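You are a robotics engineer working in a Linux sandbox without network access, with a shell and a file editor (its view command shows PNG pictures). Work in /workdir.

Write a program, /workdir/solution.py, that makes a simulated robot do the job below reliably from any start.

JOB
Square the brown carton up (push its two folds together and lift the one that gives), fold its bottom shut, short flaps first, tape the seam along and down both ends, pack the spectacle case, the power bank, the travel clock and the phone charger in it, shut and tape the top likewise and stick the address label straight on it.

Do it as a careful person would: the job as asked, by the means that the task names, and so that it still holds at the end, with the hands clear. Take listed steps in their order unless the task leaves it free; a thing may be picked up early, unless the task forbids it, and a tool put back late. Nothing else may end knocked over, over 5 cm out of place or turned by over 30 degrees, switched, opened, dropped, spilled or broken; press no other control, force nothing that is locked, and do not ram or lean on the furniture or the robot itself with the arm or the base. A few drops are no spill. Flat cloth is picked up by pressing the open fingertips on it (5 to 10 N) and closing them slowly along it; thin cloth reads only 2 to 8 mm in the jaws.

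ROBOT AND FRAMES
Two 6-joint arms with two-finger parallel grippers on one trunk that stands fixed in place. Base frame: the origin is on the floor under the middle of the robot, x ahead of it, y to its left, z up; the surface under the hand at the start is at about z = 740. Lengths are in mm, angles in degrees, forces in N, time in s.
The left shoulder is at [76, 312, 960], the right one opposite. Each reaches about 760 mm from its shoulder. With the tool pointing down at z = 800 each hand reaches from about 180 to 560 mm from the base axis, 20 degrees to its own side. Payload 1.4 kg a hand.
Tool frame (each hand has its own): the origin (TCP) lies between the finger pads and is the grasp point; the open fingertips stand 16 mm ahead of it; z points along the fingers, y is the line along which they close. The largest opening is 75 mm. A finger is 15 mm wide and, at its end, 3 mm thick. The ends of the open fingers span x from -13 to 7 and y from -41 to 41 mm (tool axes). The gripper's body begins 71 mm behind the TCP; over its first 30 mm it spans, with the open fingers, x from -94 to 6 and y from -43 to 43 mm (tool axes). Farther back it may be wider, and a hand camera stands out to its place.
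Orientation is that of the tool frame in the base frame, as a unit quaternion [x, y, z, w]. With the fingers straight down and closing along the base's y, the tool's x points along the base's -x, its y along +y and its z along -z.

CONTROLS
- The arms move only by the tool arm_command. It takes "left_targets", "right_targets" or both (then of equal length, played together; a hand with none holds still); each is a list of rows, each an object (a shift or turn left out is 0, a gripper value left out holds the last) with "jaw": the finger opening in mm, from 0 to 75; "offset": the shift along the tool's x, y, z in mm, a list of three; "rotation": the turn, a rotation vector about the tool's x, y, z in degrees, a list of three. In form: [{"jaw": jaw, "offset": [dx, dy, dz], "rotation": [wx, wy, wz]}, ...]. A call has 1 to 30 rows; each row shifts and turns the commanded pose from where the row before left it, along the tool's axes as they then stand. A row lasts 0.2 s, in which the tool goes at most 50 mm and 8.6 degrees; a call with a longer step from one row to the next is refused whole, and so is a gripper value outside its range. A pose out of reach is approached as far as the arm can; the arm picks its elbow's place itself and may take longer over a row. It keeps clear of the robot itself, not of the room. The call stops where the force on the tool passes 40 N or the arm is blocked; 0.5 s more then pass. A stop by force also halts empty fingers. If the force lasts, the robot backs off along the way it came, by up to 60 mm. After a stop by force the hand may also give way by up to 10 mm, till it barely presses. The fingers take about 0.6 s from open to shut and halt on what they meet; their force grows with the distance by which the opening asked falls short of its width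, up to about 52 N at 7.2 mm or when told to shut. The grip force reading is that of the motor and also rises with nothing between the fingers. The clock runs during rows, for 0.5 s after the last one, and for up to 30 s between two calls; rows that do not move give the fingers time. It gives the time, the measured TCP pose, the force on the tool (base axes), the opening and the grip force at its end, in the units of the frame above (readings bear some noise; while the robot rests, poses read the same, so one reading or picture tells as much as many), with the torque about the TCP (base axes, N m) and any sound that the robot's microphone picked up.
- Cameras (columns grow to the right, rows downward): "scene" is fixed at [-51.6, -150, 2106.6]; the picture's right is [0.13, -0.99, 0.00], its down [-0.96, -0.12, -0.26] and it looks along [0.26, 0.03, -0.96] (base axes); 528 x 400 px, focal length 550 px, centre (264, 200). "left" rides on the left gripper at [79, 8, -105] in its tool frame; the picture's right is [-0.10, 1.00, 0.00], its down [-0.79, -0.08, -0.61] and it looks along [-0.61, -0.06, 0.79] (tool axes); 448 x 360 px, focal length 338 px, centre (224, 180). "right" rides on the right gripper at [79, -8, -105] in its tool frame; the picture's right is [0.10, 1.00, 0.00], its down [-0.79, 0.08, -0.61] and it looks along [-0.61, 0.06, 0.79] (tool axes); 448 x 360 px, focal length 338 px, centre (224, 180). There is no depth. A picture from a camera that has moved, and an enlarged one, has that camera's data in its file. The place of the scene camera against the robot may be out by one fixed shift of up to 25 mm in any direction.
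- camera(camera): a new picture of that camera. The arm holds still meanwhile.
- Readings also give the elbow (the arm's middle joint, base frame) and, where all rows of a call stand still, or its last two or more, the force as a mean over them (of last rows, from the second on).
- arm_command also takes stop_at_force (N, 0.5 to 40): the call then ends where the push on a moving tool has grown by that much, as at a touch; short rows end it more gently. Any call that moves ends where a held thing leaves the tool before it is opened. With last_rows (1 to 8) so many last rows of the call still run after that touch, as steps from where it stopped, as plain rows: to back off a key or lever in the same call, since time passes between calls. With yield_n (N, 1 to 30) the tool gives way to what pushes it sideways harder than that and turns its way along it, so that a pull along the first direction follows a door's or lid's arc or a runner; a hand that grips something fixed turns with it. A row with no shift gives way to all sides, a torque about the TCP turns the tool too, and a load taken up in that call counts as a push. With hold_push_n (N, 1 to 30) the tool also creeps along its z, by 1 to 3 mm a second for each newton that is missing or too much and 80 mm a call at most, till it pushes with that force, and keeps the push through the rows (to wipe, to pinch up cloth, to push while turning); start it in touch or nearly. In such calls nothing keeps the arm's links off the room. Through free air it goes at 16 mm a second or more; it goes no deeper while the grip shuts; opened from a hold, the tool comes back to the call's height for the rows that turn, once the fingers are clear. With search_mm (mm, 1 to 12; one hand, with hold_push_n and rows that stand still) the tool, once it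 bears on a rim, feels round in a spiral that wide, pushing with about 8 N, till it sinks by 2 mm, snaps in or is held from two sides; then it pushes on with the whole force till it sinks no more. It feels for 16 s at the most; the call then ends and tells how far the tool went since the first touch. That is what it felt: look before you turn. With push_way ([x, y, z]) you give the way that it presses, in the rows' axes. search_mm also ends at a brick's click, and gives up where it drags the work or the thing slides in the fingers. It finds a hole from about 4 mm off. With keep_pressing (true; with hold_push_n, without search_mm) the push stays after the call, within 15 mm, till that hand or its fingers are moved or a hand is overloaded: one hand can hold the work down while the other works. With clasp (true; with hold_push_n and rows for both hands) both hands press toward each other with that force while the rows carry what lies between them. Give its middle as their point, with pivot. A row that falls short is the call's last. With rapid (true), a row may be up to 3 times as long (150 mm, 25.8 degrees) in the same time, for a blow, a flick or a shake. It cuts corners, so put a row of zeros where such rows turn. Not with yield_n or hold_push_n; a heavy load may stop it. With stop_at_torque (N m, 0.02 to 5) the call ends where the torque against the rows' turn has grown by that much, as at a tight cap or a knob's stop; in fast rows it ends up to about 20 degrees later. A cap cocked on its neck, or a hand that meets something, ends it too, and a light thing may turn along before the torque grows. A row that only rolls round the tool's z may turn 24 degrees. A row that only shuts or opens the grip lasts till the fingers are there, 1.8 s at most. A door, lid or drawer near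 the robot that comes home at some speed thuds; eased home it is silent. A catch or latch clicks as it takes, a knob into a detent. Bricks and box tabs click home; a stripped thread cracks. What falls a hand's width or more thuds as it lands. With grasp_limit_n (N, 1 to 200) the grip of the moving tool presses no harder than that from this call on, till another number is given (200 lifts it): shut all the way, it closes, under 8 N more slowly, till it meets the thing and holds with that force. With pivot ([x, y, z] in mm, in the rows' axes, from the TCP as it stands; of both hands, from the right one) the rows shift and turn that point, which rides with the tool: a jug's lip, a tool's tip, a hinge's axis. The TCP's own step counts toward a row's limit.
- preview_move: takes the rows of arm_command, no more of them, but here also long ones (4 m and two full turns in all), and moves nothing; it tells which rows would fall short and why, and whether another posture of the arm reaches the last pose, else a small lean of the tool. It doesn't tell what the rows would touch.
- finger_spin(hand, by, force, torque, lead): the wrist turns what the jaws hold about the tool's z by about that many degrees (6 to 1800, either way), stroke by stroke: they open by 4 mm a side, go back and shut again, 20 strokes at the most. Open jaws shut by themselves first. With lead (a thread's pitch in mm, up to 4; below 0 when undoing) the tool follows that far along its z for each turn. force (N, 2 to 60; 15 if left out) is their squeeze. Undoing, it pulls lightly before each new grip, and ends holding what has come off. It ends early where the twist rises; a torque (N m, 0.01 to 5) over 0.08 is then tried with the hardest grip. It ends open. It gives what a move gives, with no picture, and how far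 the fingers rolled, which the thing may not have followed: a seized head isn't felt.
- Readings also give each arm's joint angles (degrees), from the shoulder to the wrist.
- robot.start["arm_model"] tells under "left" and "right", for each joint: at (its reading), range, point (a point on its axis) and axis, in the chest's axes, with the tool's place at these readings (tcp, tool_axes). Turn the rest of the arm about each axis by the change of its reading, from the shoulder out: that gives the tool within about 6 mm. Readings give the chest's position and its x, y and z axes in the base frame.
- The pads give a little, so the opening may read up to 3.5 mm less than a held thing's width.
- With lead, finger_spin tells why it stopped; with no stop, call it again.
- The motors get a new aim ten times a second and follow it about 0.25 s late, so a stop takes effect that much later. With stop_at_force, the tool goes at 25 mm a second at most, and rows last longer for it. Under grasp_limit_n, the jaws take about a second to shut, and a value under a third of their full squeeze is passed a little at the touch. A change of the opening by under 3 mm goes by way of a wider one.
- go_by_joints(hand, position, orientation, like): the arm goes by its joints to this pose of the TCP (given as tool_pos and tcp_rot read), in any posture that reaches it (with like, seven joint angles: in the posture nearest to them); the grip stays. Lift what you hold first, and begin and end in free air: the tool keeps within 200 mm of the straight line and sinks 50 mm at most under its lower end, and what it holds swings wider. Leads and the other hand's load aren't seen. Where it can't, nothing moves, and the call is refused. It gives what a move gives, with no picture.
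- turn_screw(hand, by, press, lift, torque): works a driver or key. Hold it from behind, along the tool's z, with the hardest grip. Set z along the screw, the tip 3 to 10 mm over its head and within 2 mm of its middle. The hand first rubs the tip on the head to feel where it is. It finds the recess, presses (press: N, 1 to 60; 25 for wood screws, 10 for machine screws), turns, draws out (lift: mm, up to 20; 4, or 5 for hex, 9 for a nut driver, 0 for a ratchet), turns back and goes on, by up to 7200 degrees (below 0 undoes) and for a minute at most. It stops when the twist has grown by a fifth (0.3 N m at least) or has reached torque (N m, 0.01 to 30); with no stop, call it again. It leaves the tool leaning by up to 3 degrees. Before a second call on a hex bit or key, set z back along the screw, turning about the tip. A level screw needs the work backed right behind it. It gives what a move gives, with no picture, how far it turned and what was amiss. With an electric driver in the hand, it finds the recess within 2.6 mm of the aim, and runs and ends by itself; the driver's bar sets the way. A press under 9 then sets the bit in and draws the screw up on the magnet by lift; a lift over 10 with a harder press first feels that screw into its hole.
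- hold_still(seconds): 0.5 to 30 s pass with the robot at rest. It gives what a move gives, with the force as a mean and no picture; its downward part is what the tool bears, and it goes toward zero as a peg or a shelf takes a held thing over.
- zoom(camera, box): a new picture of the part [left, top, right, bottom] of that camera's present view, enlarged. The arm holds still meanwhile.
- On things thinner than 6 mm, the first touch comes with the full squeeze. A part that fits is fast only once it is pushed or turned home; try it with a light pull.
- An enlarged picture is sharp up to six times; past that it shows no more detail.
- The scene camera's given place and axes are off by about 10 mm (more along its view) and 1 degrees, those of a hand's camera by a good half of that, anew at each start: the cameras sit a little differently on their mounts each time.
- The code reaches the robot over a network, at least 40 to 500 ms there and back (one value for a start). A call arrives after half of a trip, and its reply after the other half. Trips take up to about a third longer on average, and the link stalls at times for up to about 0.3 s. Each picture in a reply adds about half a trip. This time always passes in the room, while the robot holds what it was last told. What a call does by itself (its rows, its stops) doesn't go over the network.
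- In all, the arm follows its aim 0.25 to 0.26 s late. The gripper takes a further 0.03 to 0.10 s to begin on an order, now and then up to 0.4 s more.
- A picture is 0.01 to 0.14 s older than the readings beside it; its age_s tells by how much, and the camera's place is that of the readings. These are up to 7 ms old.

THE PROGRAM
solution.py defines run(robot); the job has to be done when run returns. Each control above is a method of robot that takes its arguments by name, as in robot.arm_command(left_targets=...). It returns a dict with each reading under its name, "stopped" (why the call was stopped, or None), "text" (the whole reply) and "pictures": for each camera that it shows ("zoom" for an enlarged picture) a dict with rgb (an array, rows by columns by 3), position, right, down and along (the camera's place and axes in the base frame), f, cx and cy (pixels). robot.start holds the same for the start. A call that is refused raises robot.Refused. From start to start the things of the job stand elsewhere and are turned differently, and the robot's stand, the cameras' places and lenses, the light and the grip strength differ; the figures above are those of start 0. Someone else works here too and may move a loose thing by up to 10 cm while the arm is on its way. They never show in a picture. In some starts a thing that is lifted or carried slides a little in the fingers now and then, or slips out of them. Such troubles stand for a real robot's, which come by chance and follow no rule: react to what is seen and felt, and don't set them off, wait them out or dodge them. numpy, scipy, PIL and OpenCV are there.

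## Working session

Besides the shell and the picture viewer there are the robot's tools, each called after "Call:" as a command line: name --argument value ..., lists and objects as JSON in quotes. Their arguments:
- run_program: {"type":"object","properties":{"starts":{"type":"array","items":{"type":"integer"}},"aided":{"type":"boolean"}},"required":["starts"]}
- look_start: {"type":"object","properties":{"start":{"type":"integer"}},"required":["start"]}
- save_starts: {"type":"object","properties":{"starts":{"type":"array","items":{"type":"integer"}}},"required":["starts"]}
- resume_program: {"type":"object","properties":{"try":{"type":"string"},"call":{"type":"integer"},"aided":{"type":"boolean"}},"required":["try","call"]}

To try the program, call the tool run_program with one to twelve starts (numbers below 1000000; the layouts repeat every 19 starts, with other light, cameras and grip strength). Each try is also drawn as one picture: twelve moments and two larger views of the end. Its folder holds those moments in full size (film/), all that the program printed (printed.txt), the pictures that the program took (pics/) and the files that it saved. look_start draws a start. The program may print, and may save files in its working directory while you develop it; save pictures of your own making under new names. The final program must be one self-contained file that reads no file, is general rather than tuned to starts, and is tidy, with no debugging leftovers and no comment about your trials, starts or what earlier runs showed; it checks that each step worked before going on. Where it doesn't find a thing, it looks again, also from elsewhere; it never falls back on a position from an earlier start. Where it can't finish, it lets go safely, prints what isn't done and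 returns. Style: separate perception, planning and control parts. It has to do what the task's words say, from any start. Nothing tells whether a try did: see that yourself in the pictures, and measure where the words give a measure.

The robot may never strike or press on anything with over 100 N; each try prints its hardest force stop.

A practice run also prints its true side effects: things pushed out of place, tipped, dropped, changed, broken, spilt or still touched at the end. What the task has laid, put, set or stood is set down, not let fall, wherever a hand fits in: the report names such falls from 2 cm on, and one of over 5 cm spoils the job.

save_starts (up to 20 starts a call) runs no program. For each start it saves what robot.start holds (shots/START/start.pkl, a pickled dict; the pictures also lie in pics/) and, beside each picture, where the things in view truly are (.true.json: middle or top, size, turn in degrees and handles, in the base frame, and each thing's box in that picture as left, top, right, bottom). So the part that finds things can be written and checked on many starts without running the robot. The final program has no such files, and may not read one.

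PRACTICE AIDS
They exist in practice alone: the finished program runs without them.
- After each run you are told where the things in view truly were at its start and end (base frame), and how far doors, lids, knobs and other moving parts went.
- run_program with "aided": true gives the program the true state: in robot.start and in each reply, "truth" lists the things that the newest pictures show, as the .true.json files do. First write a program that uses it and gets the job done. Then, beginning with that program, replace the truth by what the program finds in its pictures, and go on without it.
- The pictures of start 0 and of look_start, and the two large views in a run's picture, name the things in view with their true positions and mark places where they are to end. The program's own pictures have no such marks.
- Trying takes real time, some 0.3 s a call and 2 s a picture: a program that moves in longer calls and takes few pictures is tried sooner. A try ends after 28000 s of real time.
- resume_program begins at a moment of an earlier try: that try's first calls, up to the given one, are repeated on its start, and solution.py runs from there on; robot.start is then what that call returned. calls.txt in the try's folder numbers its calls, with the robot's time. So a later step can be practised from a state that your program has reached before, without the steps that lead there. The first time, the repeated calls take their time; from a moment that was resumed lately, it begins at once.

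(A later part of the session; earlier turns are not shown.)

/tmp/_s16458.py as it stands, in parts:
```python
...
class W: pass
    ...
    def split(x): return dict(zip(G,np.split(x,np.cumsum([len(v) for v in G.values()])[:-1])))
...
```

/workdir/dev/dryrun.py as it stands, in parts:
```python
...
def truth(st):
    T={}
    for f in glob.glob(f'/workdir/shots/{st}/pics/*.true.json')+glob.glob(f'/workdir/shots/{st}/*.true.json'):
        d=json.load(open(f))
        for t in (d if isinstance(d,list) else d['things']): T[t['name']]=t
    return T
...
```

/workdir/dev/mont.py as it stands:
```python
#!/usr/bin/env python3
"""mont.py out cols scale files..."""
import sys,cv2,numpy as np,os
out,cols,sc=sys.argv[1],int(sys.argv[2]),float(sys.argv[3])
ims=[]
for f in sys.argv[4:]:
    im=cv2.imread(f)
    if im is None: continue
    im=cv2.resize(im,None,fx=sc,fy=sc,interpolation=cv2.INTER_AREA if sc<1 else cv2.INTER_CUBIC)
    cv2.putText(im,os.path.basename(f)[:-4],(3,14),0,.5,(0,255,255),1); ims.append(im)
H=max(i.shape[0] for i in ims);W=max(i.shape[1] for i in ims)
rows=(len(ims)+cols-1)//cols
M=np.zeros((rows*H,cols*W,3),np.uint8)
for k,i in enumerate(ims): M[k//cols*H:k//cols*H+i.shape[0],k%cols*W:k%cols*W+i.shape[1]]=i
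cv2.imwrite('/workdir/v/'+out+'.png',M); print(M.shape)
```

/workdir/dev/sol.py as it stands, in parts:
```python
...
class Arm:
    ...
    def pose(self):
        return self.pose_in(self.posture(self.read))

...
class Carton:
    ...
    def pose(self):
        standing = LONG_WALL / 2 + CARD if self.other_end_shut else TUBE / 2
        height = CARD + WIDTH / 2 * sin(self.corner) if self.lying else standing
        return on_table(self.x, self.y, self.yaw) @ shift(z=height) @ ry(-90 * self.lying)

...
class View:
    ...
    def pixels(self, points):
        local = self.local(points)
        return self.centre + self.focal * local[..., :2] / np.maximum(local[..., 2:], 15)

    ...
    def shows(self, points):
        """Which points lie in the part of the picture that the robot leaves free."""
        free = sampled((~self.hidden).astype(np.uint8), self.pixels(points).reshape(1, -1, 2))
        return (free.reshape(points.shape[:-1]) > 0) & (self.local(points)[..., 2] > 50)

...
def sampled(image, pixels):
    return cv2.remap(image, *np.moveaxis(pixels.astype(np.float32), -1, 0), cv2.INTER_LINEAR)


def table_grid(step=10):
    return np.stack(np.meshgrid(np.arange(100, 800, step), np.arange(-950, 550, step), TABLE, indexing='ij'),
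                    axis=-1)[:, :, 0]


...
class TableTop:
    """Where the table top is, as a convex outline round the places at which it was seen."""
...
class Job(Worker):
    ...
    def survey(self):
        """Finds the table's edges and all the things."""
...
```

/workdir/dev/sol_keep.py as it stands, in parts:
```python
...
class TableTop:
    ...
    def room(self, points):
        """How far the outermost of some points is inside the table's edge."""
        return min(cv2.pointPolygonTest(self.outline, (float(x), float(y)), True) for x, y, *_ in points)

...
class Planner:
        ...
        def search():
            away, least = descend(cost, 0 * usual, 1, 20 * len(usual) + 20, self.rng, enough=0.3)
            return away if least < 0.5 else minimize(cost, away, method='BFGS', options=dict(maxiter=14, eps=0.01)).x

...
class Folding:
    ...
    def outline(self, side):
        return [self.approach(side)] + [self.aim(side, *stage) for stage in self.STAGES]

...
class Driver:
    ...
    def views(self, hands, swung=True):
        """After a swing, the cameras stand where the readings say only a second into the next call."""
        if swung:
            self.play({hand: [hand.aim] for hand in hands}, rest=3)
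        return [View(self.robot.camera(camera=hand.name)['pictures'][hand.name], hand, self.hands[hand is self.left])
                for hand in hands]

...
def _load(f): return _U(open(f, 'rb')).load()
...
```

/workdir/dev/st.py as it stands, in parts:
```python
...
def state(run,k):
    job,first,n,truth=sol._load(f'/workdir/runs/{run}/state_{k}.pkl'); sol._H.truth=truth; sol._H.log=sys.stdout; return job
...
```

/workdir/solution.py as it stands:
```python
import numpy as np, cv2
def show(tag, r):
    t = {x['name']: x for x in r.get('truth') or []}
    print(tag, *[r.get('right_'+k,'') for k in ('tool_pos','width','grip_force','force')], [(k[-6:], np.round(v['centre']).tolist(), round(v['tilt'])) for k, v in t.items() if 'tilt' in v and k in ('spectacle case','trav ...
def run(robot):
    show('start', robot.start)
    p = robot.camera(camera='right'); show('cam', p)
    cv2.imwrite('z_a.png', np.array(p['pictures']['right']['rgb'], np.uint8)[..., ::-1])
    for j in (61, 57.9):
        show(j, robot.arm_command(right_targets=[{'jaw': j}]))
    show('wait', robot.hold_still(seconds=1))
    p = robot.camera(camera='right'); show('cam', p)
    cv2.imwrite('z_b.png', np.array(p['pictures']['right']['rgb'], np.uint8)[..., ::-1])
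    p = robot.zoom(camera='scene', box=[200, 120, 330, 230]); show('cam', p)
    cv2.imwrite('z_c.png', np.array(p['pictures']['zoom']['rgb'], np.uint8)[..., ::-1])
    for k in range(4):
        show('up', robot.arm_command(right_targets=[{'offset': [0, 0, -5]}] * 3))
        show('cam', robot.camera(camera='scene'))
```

Call:
resume_program --try "112_start143" --call 481 --aided true

```text
start 143: the program ran to its end; ended at 1046 s after 14 calls; force stops 0; side effects: lost carton back is still touched; lost case is still touched; picture: runs/114_start143/film.png
truly, at the start (base frame, mm): brown carton middle [300.0, -230.0, 742.0], turned -88.0 degrees; spectacle case middle [283.0, 146.0, 757.0], turned 116.0 degrees; brown carton inside top [255.0, -232.0, 818.0], turned -88.0 degrees; power bank middle [271.0, -17.0, 751.0], turned -13.0 degrees; travel clock middle [429.0, -52.0, 753.0], turned -176.0 degrees; phone charger middle [440.0, 164.0, 754.0], turned -82.0 degrees; address label middle [521.0, 60.0, 815.0], turned -94.0 degrees; brown carton left wall middle [298.0, -195.0, 748.0], turned to 2.0 degrees (shut 90.0, open 0.0); brown carton front bottom flap middle [211.0, -234.0, 742.0], turned to 0.0 degrees (shut 90.0, open 0.0); brown carton left bottom flap middle [213.0, -199.0, 748.0], turned to 0.0 degrees (shut 90.0, open 0.0); brown carton back wall middle [306.0, -380.0, 751.0], turned to 178.0 degrees (shut 90.0, open 0.0); brown carton left top flap middle [383.0, -192.0, 748.0], turned to 0.0 degrees (shut 90.0, open 0.0); brown carton front top flap middle [388.0, -227.0, 742.0], turned to 0.0 degrees (shut 90.0, open 0.0); brown carton back bottom flap middle [217.0, -384.0, 751.0], turned to 0.0 degrees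 (shut 90.0, open 0.0); brown carton back top flap middle [394.0, -376.0, 751.0], turned to 0.0 degrees (shut 90.0, open 0.0); brown carton right wall middle [307.0, -415.0, 744.0], turned to 2.0 degrees (shut 90.0, open 0.0)
truly, at the end (base frame, mm): brown carton middle [455.0, -139.0, 822.0], turned -85.0 degrees; spectacle case middle [426.0, -143.0, 796.0], turned 5.0 degrees; brown carton inside top [376.0, -146.0, 782.0], turned -85.0 degrees; power bank middle [362.0, -192.0, 794.0], turned 6.0 degrees; travel clock middle [355.0, -105.0, 794.0], turned -174.0 degrees; phone charger middle [440.0, 164.0, 754.0], turned -82.0 degrees; address label middle [521.0, 60.0, 815.0], turned -94.0 degrees; brown carton back bottom flap middle [338.0, -151.0, 778.0], turned to 90.0 degrees (shut 90.0, open 0.0); brown carton left bottom flap middle [371.0, -74.0, 778.0], turned to 89.9 degrees (shut 90.0, open 0.0); brown carton front bottom flap middle [414.0, -143.0, 774.0], turned to 90.2 degrees (shut 90.0, open 0.0); brown carton back wall middle [302.0, -153.0, 830.0], turned to 90.9 degrees (shut 90.0, open 0.0); brown carton left wall middle [369.0, -35.0, 824.0], turned to 89.1 degrees (shut 90.0, open 0.0); brown carton right bottom flap middle [382.0, -221.0, 781.0], turned to 89.9 degrees (shut 90.0, open 0.0); brown carton back top flap middle [307.0, -151.0, 919.0], turned to 1.2 degrees (shut 90.0, open 0.0); brown carton left top flap middle [374.0, -32.0, 908.0], turned to -0.0 degrees (shut 90.0, open 0.0); brown carton right wall middle [387.0, -257.0, 829.0], turned to 89.1 degrees (shut 90.0, open 0.0)
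truly, parts that move: brown carton left wall turns from 90 (shut) to 0 (open) degrees: 2 at the start, 2 to 89.1 on the way, 89.1 at the end; brown carton front bottom flap turns from 90 (shut) to 0 (open) degrees: 0 at the start, 0 to 90.4 on the way, 90.2 at the end; brown carton left bottom flap turns from 90 (shut) to 0 (open) degrees: 0 at the start, 0 to 90 on the way, 89.9 at the end; brown carton back wall turns from 90 (shut) to 0 (open) degrees: 178 at the start, 90.9 to 178 on the way, 90.9 at the end; brown carton left top flap turns from 90 (shut) to 0 (open) degrees: 0 at the start, 0 to 0 on the way, -0 at the end; brown carton front top flap turns from 90 (shut) to 0 (open) degrees: 0 at the start, -1.2 to 0 on the way, -1.2 at the end; brown carton back bottom flap turns from 90 (shut) to 0 (open) degrees: 0 at the start, 0 to 90.1 on the way, 90 at the end; brown carton back top flap turns from 90 (shut) to 0 (open) degrees: 0 at the start, 0 to 1.2 on the way, 1.2 at the end
 (' clock', [374.0, -86.0, 762.0], 2)]
61 [376.1, -95.3, 774.1] 59.1 0.0 [-0.1, 0.3, 4.2] [('carton', [472.0, -121.0, 792.0], 90), ('e case', [445.0, -124.0, 764.0], 0), ('r bank', [381.0, -172.0, 759.0], 0), (' clock', [374.0, -85.0, 760.0], 0)]
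57.9 [375.9, -95.0, 774.3] 59.5 0.0 [-1.3, -1.0, 2.9] [('carton', [472.0, -121.0, 792.0], 90), ('e case', [445.0, -124.0, 764.0], 0), ('r bank', [381.0, -172.0, 759.0], 0), (' clock', [374.0, -85.0, 760.0], 0)]
wait [375.8, -94.9, 774.1] 59.5 0.0 [-2.5, -2.4, 4.9] [('carton', [472.0, -121.0, 792.0], 90), ('e case', [445.0, -124.0, 764.0], 0), ('r bank', [381.0, -172.0, 759.0], 0), (' clock', [374.0, -85.0, 760.0], 0)]
cam     [('carton', [472.0, -121.0, 792.0], 90), ('e case', [445.0, -124.0, 764.0], 0), ('r bank', [381.0, -172.0, 759.0], 0), (' clock', [374.0, -85.0, 760.0], 0)]
cam     [('carton', [472.0, -121.0, 792.0], 90), ('e case', [445.0, -124.0, 764.0], 0), ('r bank', [381.0, -172.0, 759.0], 0), (' clock', [374.0, -85.0, 760.0], 0)]
up [374.2, -97.7, 775.9] 59.8 0.0 [4.9, 2.2, -4.1] [('carton', [470.0, -122.0, 792.0], 90), ('e case', [443.0, -125.0, 764.0], 0), ('r bank', [379.0, -173.0, 759.0], 0), (' clock', [371.0, -86.0, 760.0], 0)]
cam     [('carton', [470.0, -122.0, 792.0], 90), ('e case', [443.0, -125.0, 764.0], 0), ('r bank', [379.0, -173.0, 759.0], 0), (' clock', [371.0, -87.0, 760.0], 0)]
up [362.6, -107.4, 782.5] 59.8 0.0 [5.1, 2.8, -7.8] [('carton', [458.0, -130.0, 796.0], 87), ('e case', [430.0, -135.0, 769.0], 3), ('r bank', [366.0, -183.0, 767.0], 3), (' clock', [358.0, -96.0, 767.0], 3)]
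cam     [('carton', [458.0, -130.0, 796.0], 87), ('e case', [430.0, -135.0, 769.0], 3), ('r bank', [366.0, -183.0, 767.0], 3), (' clock', [359.0, -96.0, 767.0], 3)]
up [360.7, -112.5, 796.7] 59.8 0.1 [-0.6, -0.1, -6.0] [('carton', [457.0, -135.0, 810.0], 87), ('e case', [428.0, -139.0, 783.0], 3), ('r bank', [365.0, -188.0, 782.0], 3), (' clock', [357.0, -101.0, 781.0], 3)]
cam     [('carton', [457.0, -135.0, 810.0], 87), ('e case', [428.0, -139.0, 783.0], 3), ('r bank', [364.0, -188.0, 782.0], 3), (' clock', [357.0, -101.0, 781.0], 3)]
up [359.3, -116.8, 809.6] 59.8 0.1 [2.7, 2.8, -6.8] [('carton', [455.0, -139.0, 822.0], 87), ('e case', [426.0, -143.0, 796.0], 3), ('r bank', [362.0, -192.0, 794.0], 3), (' clock', [355.0, -105.0, 794.0], 3)]
cam     [('carton', [455.0, -139.0, 822.0], 87), ('e case', [426.0, -143.0, 796.0], 3), ('r bank', [362.0, -192.0, 794.0], 3), (' clock', [355.0, -105.0, 794.0], 3)]
```

```bash
cd /workdir && cp dev/sol_keep.py solution.py; dev/g 112 141 "table|shift plan|station" 200 | head -20; dev/s 112 141 400 470 170 | grep -v "carton" | head -70
```

```text
# 79 table [[170. -780.]] [[560. 490.]]
# 79 station ((399.07721032164085), -122, 1.5) -122 310
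# 81 shift plan spectacle case [0.4 0.5 104.5 104.6]
# 98 shift plan power bank [1.6 1.6 105. 105. ]
# 329 shift plan spectacle case [0.3 0.1]
# 354 shift plan spectacle case [14.3 15.3 7.6 7.9]
# 399 shift plan power bank [0.3 0.3]
# 421 shift plan power bank [0.1 0.3]
400 arm l[420,364,839] w75 
401 arm l[420,364,839] w75 
# 402 spot power bank 1.1 413,369/-2 err -11.9,3.5/-0.3
403 arm l[415,364,805] w72 
404 arm l[418,364,803] w72 
405 arm l[417,364,767] w72 
406 arm l[419,362,764] w72 
# 406 grasp [-0.4 -0.4 -1.4]
# 407 spot power bank 1.1 416,369/-2 err -8.9,2.8/-0.1
408 arm l[420,362,764] w52 
409 arm l[418,361,839] w0 !! stopped in row 4 (left hand): the held thing left the tool; the commanded pose is now the measured one
# 409 lead l 8/1 [ 0 0 -1 0 0 0]
# 409 SETBACK stopped in row 4 (left hand): the held thing left the tool; the commanded pose is now the measured one | <lambda>:2812 pack:2685 pick_up:2155 plan:2681
410 arm l[418,361,839] w0 
411 arm l[418,362,840] w0 r[268,-387,1019] w75 
412 go_ l[418,362,839] w0 
413 go_ r[269,-386,1019] w75 
414 arm l[277,82,1105] w75 r[281,-307,1110] w75 
415 arm l[277,81,1105] w75 r[281,-307,1110] w75 
418 arm l[388,360,918] w75 
419 arm l[388,360,918] w75 
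# 420 spot power bank 1.1 417,369/-4 err -6.3,2.7/0.0
# 420 packing power bank {yaw=0.8} 0.3 
421 arm r[271,-383,1019] w75 
# 421 shift plan power bank [0.1 0.3]
422 arm l[421,361,840] w75 
423 arm l[421,361,840] w75 
# 424 spot power bank 1.2 413,370/-5 err -10.3,3.6/-0.7
425 arm l[418,362,808] w72 
426 arm l[418,362,770] w72 
# 426 grasp [-1.4 -0.5 -0.6]
# 427 spot power bank 1.1 414,369/-5 err -9.2,3.3/-0.8
428 arm l[419,363,770] w52 
429 arm l[419,363,843] w0 !! heard: thud | stopped in row 4 (left hand): the held thing left the tool; the commanded pose is now the measured one
# 429 lead l 7/1 [ 0 -1 -1 1 0 0]
# 429 SETBACK stopped in row 4 (left hand): the held thing left the tool; the commanded pose is now the measured one | <lambda>:2812 pack:2685 pick_up:2155 plan:2681
430 arm l[419,363,843] w0 
431 arm l[419,363,843] w0 r[271,-383,1018] w75 
432 go_ l[419,363,843] w0 
433 go_ r[270,-384,1018] w75 
434 arm l[278,67,1074] w74 r[294,-302,1117] w75 
435 arm l[278,67,1074] w74 r[293,-302,1117] w75 
438 arm l[383,353,926] w74 
439 arm l[384,353,926] w74 
# 440 spot power bank 0.0 none
441 arm l[370,348,1010] w74 
442 arm l[370,348,1010] w74 
# 443 spot power bank 0.0 none
444 arm l[364,326,997] w74 
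445 arm l[364,326,997] w74 
# 446 spot power bank 0.0 none
447 arm l[317,332,1010] w74 
448 arm l[317,331,1010] w74 
# 449 spot power bank 0.0 none
450 arm l[266,278,1002] w74 r[225,-163,1024] w75 
451 arm l[266,278,1002] w74 r[225,-163,1024] w75 
454 arm l[420,237,1034] w74 r[403,-123,1017] w75 
455 arm l[422,236,1035] w74 r[403,-124,1017] w75 
458 arm l[418,79,1009] w74 r[409,-315,1038] w75 
459 arm l[418,79,1009] w74 r[409,-315,1038] w75 
462 arm l[370,171,1023] w74 r[342,-480,1041] w75 
463 arm l[369,171,1023] w74 r[342,-480,1041] w75 
466 arm l[324,337,1004] w74 r[324,-577,1033] w75 
467 arm l[324,337,1004] w74 r[324,-577,1033] w75 
470 arm l[272,74,991] w74 r[277,-481,1021] w75 
```

```bash
cd /workdir && ls runs/112_start141/pics | sed -n '1,400p' | grep png | awk 'NR>=100 && NR<=135' | tr '\n' ' '; grep -n "camera" runs/112_start141/calls.txt | awk '{n++; if ($0 ~ /^(420|424|427|440):/) print n, $0}'; dev/py <<'EOF'
job = state('112_start141', 12)
job = job[0] if isinstance(job, tuple) else job
print(job.table.outline[:,0].tolist())
print(job.table.room([(420,365)]))
EOF
```

```text
509_right.png 512_left.png 513_right.png 516_left.png 517_right.png 520_left.png 521_right.png 524_left.png 525_right.png 528_left.png 529_right.png 532_left.png 533_right.png 536_left.png 537_right.png 540_left.png 541_right.png 545_left.png 546_right.png 549_left.png 550_right.png 553_left.png 554_right.png 557_left.png 558_right.png 563_left.png 564_right.png 567_left.png 568_right.png 571_left.png 572_right.png 575_left.png 576_right.png 579_left.png 580_right.png 583_left.png 85 420:420 951.4 s camera
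86 424:424 960.8 s camera
87 427:427 963.8 s camera
90 440:440 981.1 s camera
[[560.0, 460.0], [550.0, 480.0], [540.0, 490.0], [520.0, 490.0], [190.0, 370.0], [180.0, 360.0], [170.0, 340.0], [170.0, -620.0], [180.0, -640.0], [190.0, -650.0], [340.0, -780.0], [500.0, -780.0], [520.0, -760.0], [560.0, -690.0]]
83.29987162738419
```

```bash
cd /workdir && P=runs/112_start141/pics; python3 dev/mont.py a 3 1 $P/402_left.png $P/407_left.png $P/420_left.png $P/427_left.png $P/440_left.png $P/443_left.png
```

```text
[ WARN:0@0.006] global loadsave.cpp:275 findDecoder imread_('runs/112_start141/pics/402_left.png'): can't open/read file: check file path/integrity
[ WARN:0@0.006] global loadsave.cpp:275 findDecoder imread_('runs/112_start141/pics/407_left.png'): can't open/read file: check file path/integrity
[ WARN:0@0.006] global loadsave.cpp:275 findDecoder imread_('runs/112_start141/pics/420_left.png'): can't open/read file: check file path/integrity
[ WARN:0@0.006] global loadsave.cpp:275 findDecoder imread_('runs/112_start141/pics/427_left.png'): can't open/read file: check file path/integrity
[ WARN:0@0.006] global loadsave.cpp:275 findDecoder imread_('runs/112_start141/pics/440_left.png'): can't open/read file: check file path/integrity
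[ WARN:0@0.006] global loadsave.cpp:275 findDecoder imread_('runs/112_start141/pics/443_left.png'): can't open/read file: check file path/integrity
Traceback (most recent call last):
  File "/workdir/dev/mont.py", line 11, in <module>
    H=max(i.shape[0] for i in ims);W=max(i.shape[1] for i in ims)
ValueError: max() iterable argument is empty
```

View /workdir/v/a.png

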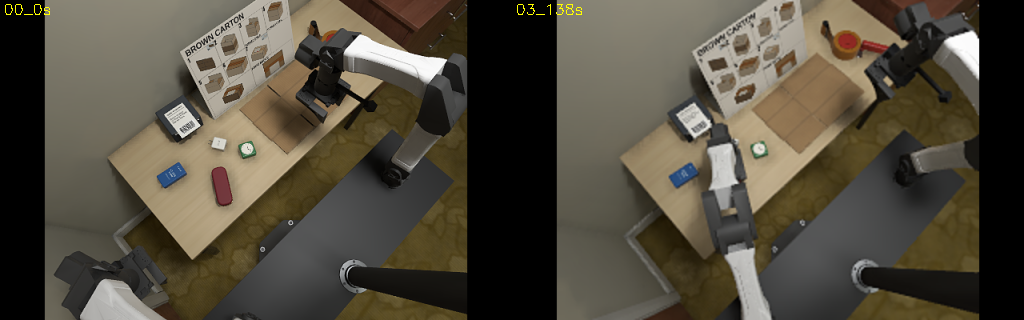

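```bash
cd /workdir && dev/py <<'EOF'
import cv2, numpy as np
ims=[]
for k in (402,407,420,427,440,443):
    (th, views, behind, pose), truth = sol._load(f'runs/112_start141/k_{k:04d}_spot.pkl')
    print(k, truth['power bank']['centre'], truth['power bank']['tilt'], truth['power bank']['n'])
    v=views[0]
    im=[getattr(v,a) for a in vars(v) if isinstance(getattr(v,a),np.ndarray) and getattr(v,a).ndim==3][0]
    ims.append(np.array(im,np.uint8)[...,::-1])
cv2.imwrite('v/a.png', np.vstack([np.hstack(ims[:3]),np.hstack(ims[3:])]))
EOF
```

```text
402 [425.0, 366.0, 751.0] 0 402
407 [425.0, 366.0, 751.0] 0 407
420 [423.0, 366.0, 751.0] 0 420
427 [423.0, 366.0, 751.0] 0 427
440 [324.0, 458.0, 11.0] 180 440
443 [324.0, 458.0, 11.0] 180 443
```

View /workdir/v/a.png

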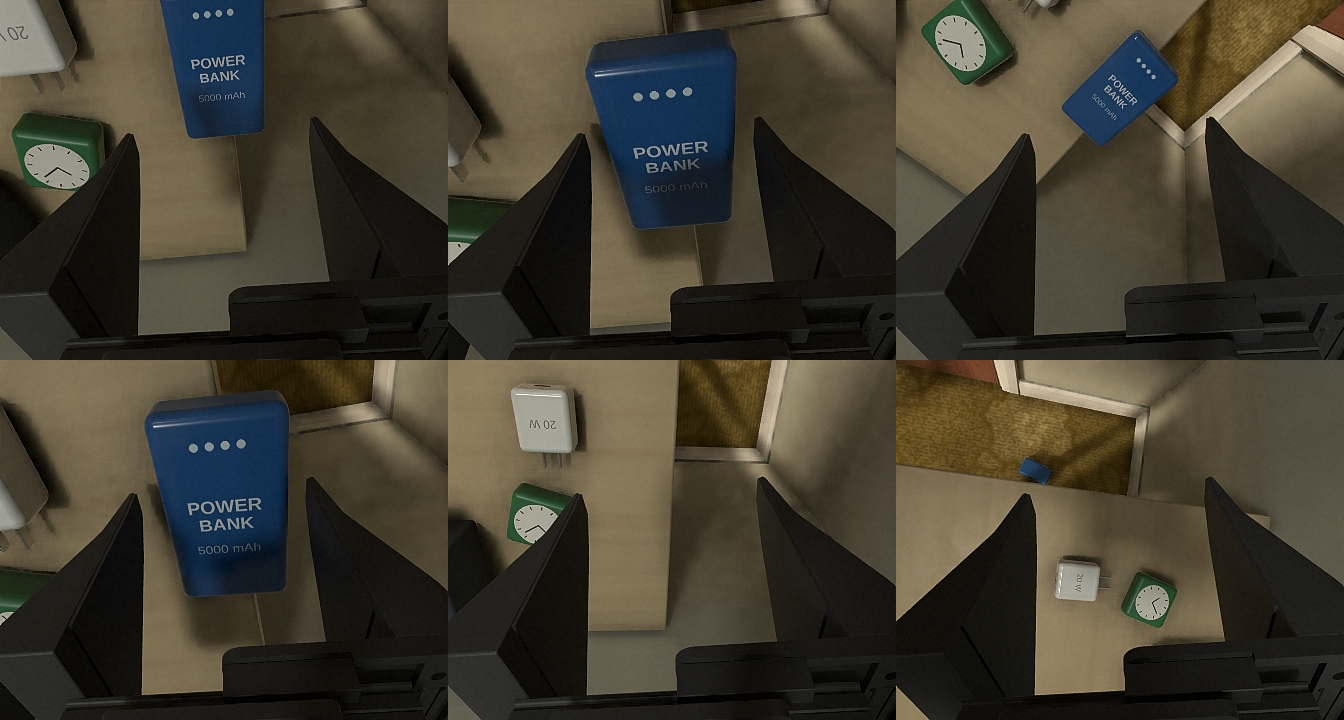

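```bash
cd /workdir && sed -n '/^def table_tint/,/^def [a-su-z]/p;/^class TableTop/,/^def \|^class [^T]/p' src/4*.py; sed -n '/^class View/,/^class Calib\|^def matched/p' src/40_views.py; for d in $(ls -d runs/1[01]*_start*); do [ -f $d/log.txt ] && echo "$(( ${d##*start} % 19 )) $d $(grep -m1 ' table ' $d/log.txt | cut -d' ' -f4-)"; done | grep "\[" | sort -n | awk '{printf "%s", ($1!=p? "\nL"$1":" : ""); p=$1; gsub(/[][.]/,""); gsub(/runs\//,""); gsub(/_start/,"/"); printf " %s(%s,%s..%s,%s)", $2,$3,$4,$5,$6}'; ls runs/*/k_*survey.pkl | wc -l
```

```text
def table_tint(views):
    """The colour of the table top in one camera's views: that of the brighter part of what lies at its height."""
    grid = table_grid()[20:45, 30:115]
    seen = np.vstack([tints(sampled(view.rgb, view.pixels(grid)))[view.shows(grid)] for view in views])
    warm = seen[seen[:, 0] - seen[:, 1] > np.percentile(seen[:, 0] - seen[:, 1], 20)]
    return np.median(warm[warm[:, 2] > np.percentile(warm[:, 2], 75)], axis=0)


def patches_with(mask, seeds):
class TableTop:
    """Where the table top is, as a convex outline round the places at which it was seen."""

    def __init__(self, views, back):
        grid = table_grid()
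        votes = sum((sampled(view.coloured(('table',)).astype(np.float32), view.pixels(grid)) - 0.6)
                    * view.shows(grid) for view in views)
        seen = grown(~grown(votes <= 0, 3), 3) & (grid[..., 0] < back)
        self.outline = cv2.convexHull(grid[seen][:, :2].astype(np.float32))
        self.back = back

    def room(self, points):
        """How far the outermost of some points is inside the table's edge."""
        return min(cv2.pointPolygonTest(self.outline, (float(x), float(y)), True) for x, y, *_ in points)

    def may_hold(self, spot):
        return self.room([(min(spot[0], self.back - 100), spot[1])]) > -25 and spot[0] < self.back + 150


class View:
    """A hand camera's picture with the camera's true pose and the part of it that the robot hides."""

    def __init__(self, picture, arm, other):
        self.rgb = np.array(picture['rgb'], np.uint8)
        self.focal, self.centre = picture['f'], vec(picture['cx'], picture['cy']) - 0.5
        self.arm, self.mount = arm, arm.mount_in(picture)
        self.posture = arm.posture(arm.read)
        self.pose = self._kinds = None
        self.locate()
        self.hidden = self._robot_mask(arm, other)

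    def locate(self):
        """Works out the camera's pose by the arm's present calibration."""
        self.pose = self.arm.pose_in(self.posture) @ self.mount @ self.arm.mount_error

    def local(self, points):
        return (points - self.pose[:3, 3]) @ self.pose[:3, :3]

    def pixels(self, points):
        local = self.local(points)
        return self.centre + self.focal * local[..., :2] / np.maximum(local[..., 2:], 15)

    def bearings(self, pixels):
        flat = (np.asarray(pixels, float) - self.centre) / self.focal
        return unit(np.concatenate([flat, np.ones_like(flat[..., :1])], axis=-1))

    def at_height(self, pixels, z):
        rays = self.bearings(pixels) @ self.pose[:3, :3].T
        return self.pose[:3, 3] + rays * (z - self.pose[2, 3]) / np.minimum(rays[..., 2:], -0.05)

    def shows(self, points):
        """Which points lie in the part of the picture that the robot leaves free."""
        free = sampled((~self.hidden).astype(np.uint8), self.pixels(points).reshape(1, -1, 2))
        return (free.reshape(points.shape[:-1]) > 0) & (self.local(points)[..., 2] > 50)

    def coloured(self, colours):
        """The mask of the pixels that have one of the named colours."""
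        if self._kinds is None:
            self._kinds = colour_kinds(tints(blurred(self.rgb, 0.9)) - self.arm.table_tint)
        return np.isin([*COLOURS, 'black'], colours)[self._kinds]

    def covered(self, solids):
        """The mask of the pixels on which convex solids, each given by its corners, are seen."""
        mask = np.zeros(self.rgb.shape[:2], np.uint8)
        for corners in solids:
            if self.local(corners)[:, 2].max() > 15:
                cv2.fillConvexPoly(mask, cv2.convexHull(np.round(self.pixels(corners)).astype(np.int32)), 1)
        return mask > 0

    def _robot_mask(self, arm, other):
        solids = [place(arm.pose, [(x, sign * (arm.width / 2 + out * (8 - 0.3 * z)), z)
                                   for x, z in FINGER_OUTLINE for out in (0, 1)]) for sign in (-1, 1)]
        solids.append(Box(arm.pose @ shift(-44, 0, -69), vec(50, 48, 11)).corners())
        ball = unit(np.vstack([CUBE, np.eye(3), -np.eye(3)]))
        solids += [centre + 1.25 * radius * ball for centre, radius in zip(*other.spheres(other.joints))]
        pixels = np.indices(self.rgb.shape[1::-1]).T[2::4, 2::4]
        on_deck = DECK.distance(self.at_height(pixels, DECK.pose[2, 3] + DECK.half[2])) < 1
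        return grown(self.covered(solids) | on_deck.repeat(4, axis=0).repeat(4, axis=1), 5)


def matched_features(views):
102awk: cmd. line:1: error: invalid collating element: /[][.]/
```

```bash
cd /workdir && sed -n '1,/^def table_tint/p' src/45_finding.py; python3 - <<'EOF'
import glob,re,collections
L=collections.defaultdict(list)
for d in sorted(glob.glob('runs/1[01]*_start*')):
    try: t=open(d+'/log.txt').read()
    except: continue
    m=re.search(r' table (\[\[.*)',t)
    if m: L[int(d.split('start')[1])%19].append(d[5:].replace('_start','/')+'('+','.join(re.findall(r'-?\d+',m[1]))+')')
for k in sorted(L): print(k,*L[k])
EOF
grep -n "table\.\(room\|may_hold\|outline\)" src/*.py | cut -c1-170
```

```text
# Colours as (log red/green, log blue/green) less those of the table top, which takes out each camera's cast.
COLOURS = {'table': (0, 0), 'card': (0.105, -0.125), 'grey': (-0.05, 0.07), 'white': (-0.11, 0.2),
           'orange': (0.25, -0.55), 'red': (0.95, 0.02), 'wine': (0.62, 0.3),
           'blue': (-0.55, 0.62), 'green': (-0.55, -0.18), 'dark wood': (0.38, 0.05)}
TINGED = {'blue': ('white',), 'red': ('wine',), 'wine': ('red',)}    # what glare or deep shade turns a colour into


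def tints(rgb):
    """Log red/green, log blue/green and log brightness."""
    logs = np.log(np.asarray(rgb, np.float32) + 4)
    return np.stack([logs[..., 0] - logs[..., 1], logs[..., 2] - logs[..., 1], logs[..., 1]], axis=-1)


def blurred(image, width):
    return cv2.GaussianBlur(image.astype(np.float32), (0, 0), width)


def colour_kinds(tint):
    """For each pixel, the number of its colour; black comes after the others.

    Card and table are told apart mainly by a redness that the warmth of light and shade leaves as it is.
    """
    red, blue, bright = np.moveaxis(tint, -1, 0)
    nearest = np.argmin([(red - a) ** 2 + (blue - b) ** 2 for a, b in COLOURS.values()], axis=0)
    brownish = nearest < 2
    redness = blurred(brownish * (red + 0.38 * blue), 1.6) / (blurred(brownish, 1.6) + 1e-3)
    warmth = red - blue + 0.12 * np.minimum(bright, 0)
    nearest = np.where(brownish, (redness + 0.15 * warmth > 0.04) | (warmth > 0.2), nearest)
    black = (np.abs(tint[..., :2] - COLOURS['white']).max(axis=-1) < 0.17) & (bright < -0.62)
    return np.where(black, len(COLOURS), nearest).astype(np.uint8)


def sampled(image, pixels):
    return cv2.remap(image, *np.moveaxis(pixels.astype(np.float32), -1, 0), cv2.INTER_LINEAR)


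def table_grid(step=10):
    return np.stack(np.meshgrid(np.arange(100, 800, step), np.arange(-950, 550, step), TABLE, indexing='ij'),
                    axis=-1)[:, :, 0]


def table_tint(views):
0 107/38(160,-780,560,380) 108/57(160,-790,560,540) 110/114(160,-780,560,370) 112/133(160,-790,560,380)
1 107/39(270,-890,660,280) 110/115(270,-880,660,270)
2 100/2(160,-780,560,370) 105/2(160,-790,560,370) 108/59(160,-780,560,380) 110/116(150,-780,560,380) 112/135(160,-780,560,370)
3 100/3(320,-830,700,370) 101/3(320,-830,700,370) 105/3(310,-830,700,360) 106/22(310,-830,700,340) 108/60(320,-830,700,340) 110/117(310,-830,700,330) 110/136(320,-830,700,350) 112/155(300,-830,700,320)
4 100/4(220,-760,590,320) 107/42(210,-830,590,330) 110/118(200,-830,590,350)
5 100/5(260,-810,650,320) 107/43(260,-830,650,360)
6 100/6(270,-790,660,360) 107/44(260,-790,660,380)
7 100/7(160,-830,560,340) 107/45(160,-830,560,330) 108/64(170,-830,560,350) 112/140(170,-830,560,350)
8 101/8(150,-780,560,380) 105/8(150,-780,560,380) 108/65(160,-790,560,370) 112/141(170,-780,560,490)
9 101/9(170,-790,560,370) 107/47(160,-790,560,370) 108/66(140,-780,560,390) 112/142(150,-790,560,370)
10 101/10(160,-690,550,310) 105/10(160,-850,560,310) 108/67(160,-880,550,280) 112/143(160,-880,560,300)
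11 101/11(170,-640,550,370) 107/49(170,-780,550,370) 112/144(170,-780,550,380)
12 106/31(310,-840,710,350) 107/50(310,-830,710,400) 108/69(310,-840,700,350) 110/126(300,-840,700,320) 112/145(310,-830,710,480)
13 101/13(260,-770,670,350) 107/51(260,-840,670,320) 108/70(260,-840,670,330) 110/108(260,-830,670,340) 110/127(260,-830,660,340)
14 101/14(170,-670,550,410) 108/71(160,-730,550,540)
15 101/15(160,-810,560,310) 105/15(150,-680,560,300) 106/15(150,-880,560,290) 108/72(170,-890,560,310) 110/129(160,-890,560,310)
16 105/16(150,-810,560,340) 106/16(160,-830,570,350) 107/35(160,-840,560,350)
17 105/17(260,-780,650,440) 106/17(260,-830,650,540) 107/36(260,-830,650,350) 110/112(260,-840,650,330) 112/131(260,-830,640,350)
18 105/18(150,-730,550,410) 106/18(160,-730,550,410) 108/75(170,-740,550,460) 110/113(160,-740,550,410)
src/50_planning.py:111:        return np.array([self.table.room([point]) for point in arm.tool(joints)[:, :3, 3]])
src/65_handling.py:86:            return (self.table.may_hold(spot) and min(reach_to(side, spot) for side in thing.SIDES) < 760
src/65_handling.py:210:        inside = self.table.room([pose[:, 3]])
src/65_handling.py:213:                + shortfall(self.table.room(corners), -12) + shortfall(inside, 38) + max(70 - inside, 0) / 15)
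src/70_job.py:56:        dbg('table', self.table.outline.min(0), self.table.outline.max(0))
src/70_job.py:73:        right_end = min(self.table.outline[:, 0, 1].min(), place(self.gun.pose, Gun.MASS_CENTRE)[1] - 140)
src/70_job.py:75:        x = next(x for x in range(415, 600, 5) if self.table.room([(x - WIDTH / 2, -122)]) > 22)
src/70_job.py:80:        x = next(x for x in range(310, 600, 5) if self.table.room([(x, 75)]) > 55)
src/70_job.py:268:        return (shortfall(self.table.room([place(pose, Gun.MASS_CENTRE)]), 40)
```

```bash
cd /workdir && cat > dev/tab.py <<'EOF'
import sys; sys.path.insert(0,'dev')
import sol, glob, cv2, numpy as np
from sol import *
def load(run):
    (views, leaflet), truth = sol._load(glob.glob(f'runs/{run}/k_*survey.pkl')[0])
    return views, leaflet, truth
def top(views, step=5):
    grid = table_grid(step)
    w = np.array([v.shows(grid) for v in views], float)
    im = np.array([sampled(v.rgb, v.pixels(grid)) for v in views], float)
    return ((im * w[..., None]).sum(0) / np.maximum(w.sum(0), 1)[..., None]).astype(np.uint8), w.sum(0)
def draw(im, outline, col, step=5):
    p = (outline[:, 0, ::-1] - (-950, 100)) / step
    cv2.polylines(im, [np.round(p).astype(np.int32)], True, col, 1)
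EOF
python3 - <<'EOF'
import sys; sys.path.insert(0,'dev')
from tab import *
ims=[]
for run in ('112_start141','108_start57','112_start145','108_start71','106_start17','108_start75','107_start50','100_start3'):
    views, leaflet, _ = load(run)
    im, n = top(views)
    im=np.ascontiguousarray(im[...,::-1]); draw(im, TableTop(views, leaflet.pose[0,3]+20).outline,(0,0,255))
    ims.append(cv2.resize(im[::-1,::-1],None,fx=2,fy=2))
print(n[::8, 200::6].astype(int)[::-1,::-1])
cv2.imwrite('v/a.png', np.vstack([np.hstack(ims[i:i+2]) for i in range(0,8,2)]))
EOF
```

```text
Traceback (most recent call last):
  File "<stdin>", line 6, in <module>
  File "/workdir/dev/tab.py", line 9, in top
    w = np.array([v.shows(grid) for v in views], float)
                  ~~~~~~~^^^^^^
  File "/workdir/dev/sol.py", line 623, in shows
    free = sampled((~self.hidden).astype(np.uint8), self.pixels(points).reshape(1, -1, 2))
  File "/workdir/dev/sol.py", line 782, in sampled
    return cv2.remap(image, *np.moveaxis(pixels.astype(np.float32), -1, 0), cv2.INTER_LINEAR)
           ~~~~~~~~~^^^^^^^^^^^^^^^^^^^^^^^^^^^^^^^^^^^^^^^^^^^^^^^^^^^^^^^^^^^^^^^^^^^^^^^^^
cv2.error: OpenCV(4.12.0) /io/opencv/modules/imgproc/src/imgwarp.cpp:1713: error: (-215:Assertion failed) dst.cols < SHRT_MAX && dst.rows < SHRT_MAX && src.cols < SHRT_MAX && src.rows < SHRT_MAX in function 'remap'
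```

View /workdir/v/a.png

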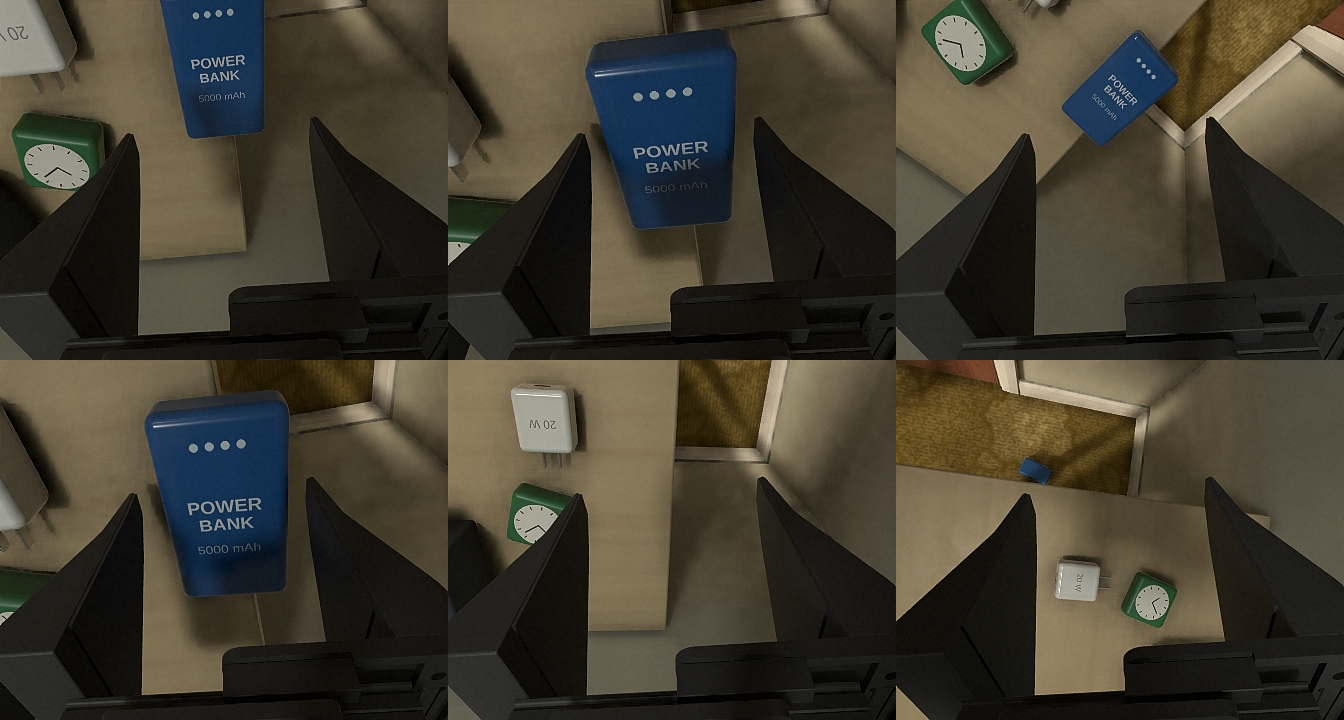

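```bash
cd /workdir && sed -i 's/v.shows(grid) for v in views/np.vstack([v.shows(g) for g in np.array_split(grid, 4)]) for v in views/' dev/tab.py && python3 - <<'EOF'
import sys; sys.path.insert(0,'dev')
from tab import *
ims=[]
for run in ('112_start141','108_start57','112_start145','108_start71','106_start17','108_start75','107_start50','100_start3'):
    views, leaflet, _ = load(run)
    im, n = top(views)
    im=np.ascontiguousarray(im[...,::-1]); draw(im, TableTop(views, leaflet.pose[0,3]+20).outline,(0,0,255))
    ims.append(cv2.resize(im[::-1,::-1],None,fx=2,fy=2))
print(n[::8, 200::6].astype(int)[::-1,::-1])
cv2.imwrite('v/b.png', np.vstack([np.hstack(ims[i:i+2]) for i in range(0,8,2)]))
EOF
```

```text
[[0 0 0 0 0 0 0 0 1 1 2 2 2 2 3 3 3]
 [0 0 0 0 0 0 0 0 1 1 1 2 2 2 3 3 3]
 [0 0 0 1 1 1 1 1 2 2 2 2 3 3 3 4 4]
 [0 0 0 1 1 1 2 3 4 4 3 3 3 3 3 4 4]
 [0 0 0 1 1 1 1 3 3 4 4 4 4 3 3 4 4]
 [0 0 0 1 1 1 1 2 3 3 3 4 4 4 4 4 3]
 [0 1 1 1 2 2 2 3 3 4 4 4 3 4 4 5 4]
 [0 0 1 1 2 2 2 3 3 3 4 4 3 3 4 4 4]
 [0 0 0 0 1 1 2 2 3 4 4 5 4 4 4 5 5]
 [0 0 0 0 0 0 1 1 1 1 4 4 5 4 6 5 6]
 [0 0 0 0 0 0 0 1 2 2 3 3 4 6 4 4 4]
 [0 0 0 1 1 1 2 2 2 3 4 4 4 4 2 2 3]
 [0 1 1 1 1 1 1 2 3 3 3 3 4 3 3 3 2]
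 [0 0 1 1 1 1 1 2 2 2 2 3 3 2 3 2 2]
 [0 0 1 1 1 1 1 1 1 2 2 2 2 1 1 2 3]
 [0 0 0 1 1 1 1 0 0 1 1 2 2 2 2 2 3]
 [0 0 0 0 0 0 0 0 1 1 1 2 2 1 1 1 2]
 [0 0 0 0 0 0 0 0 0 0 0 0 0 0 0 0 0]]
```

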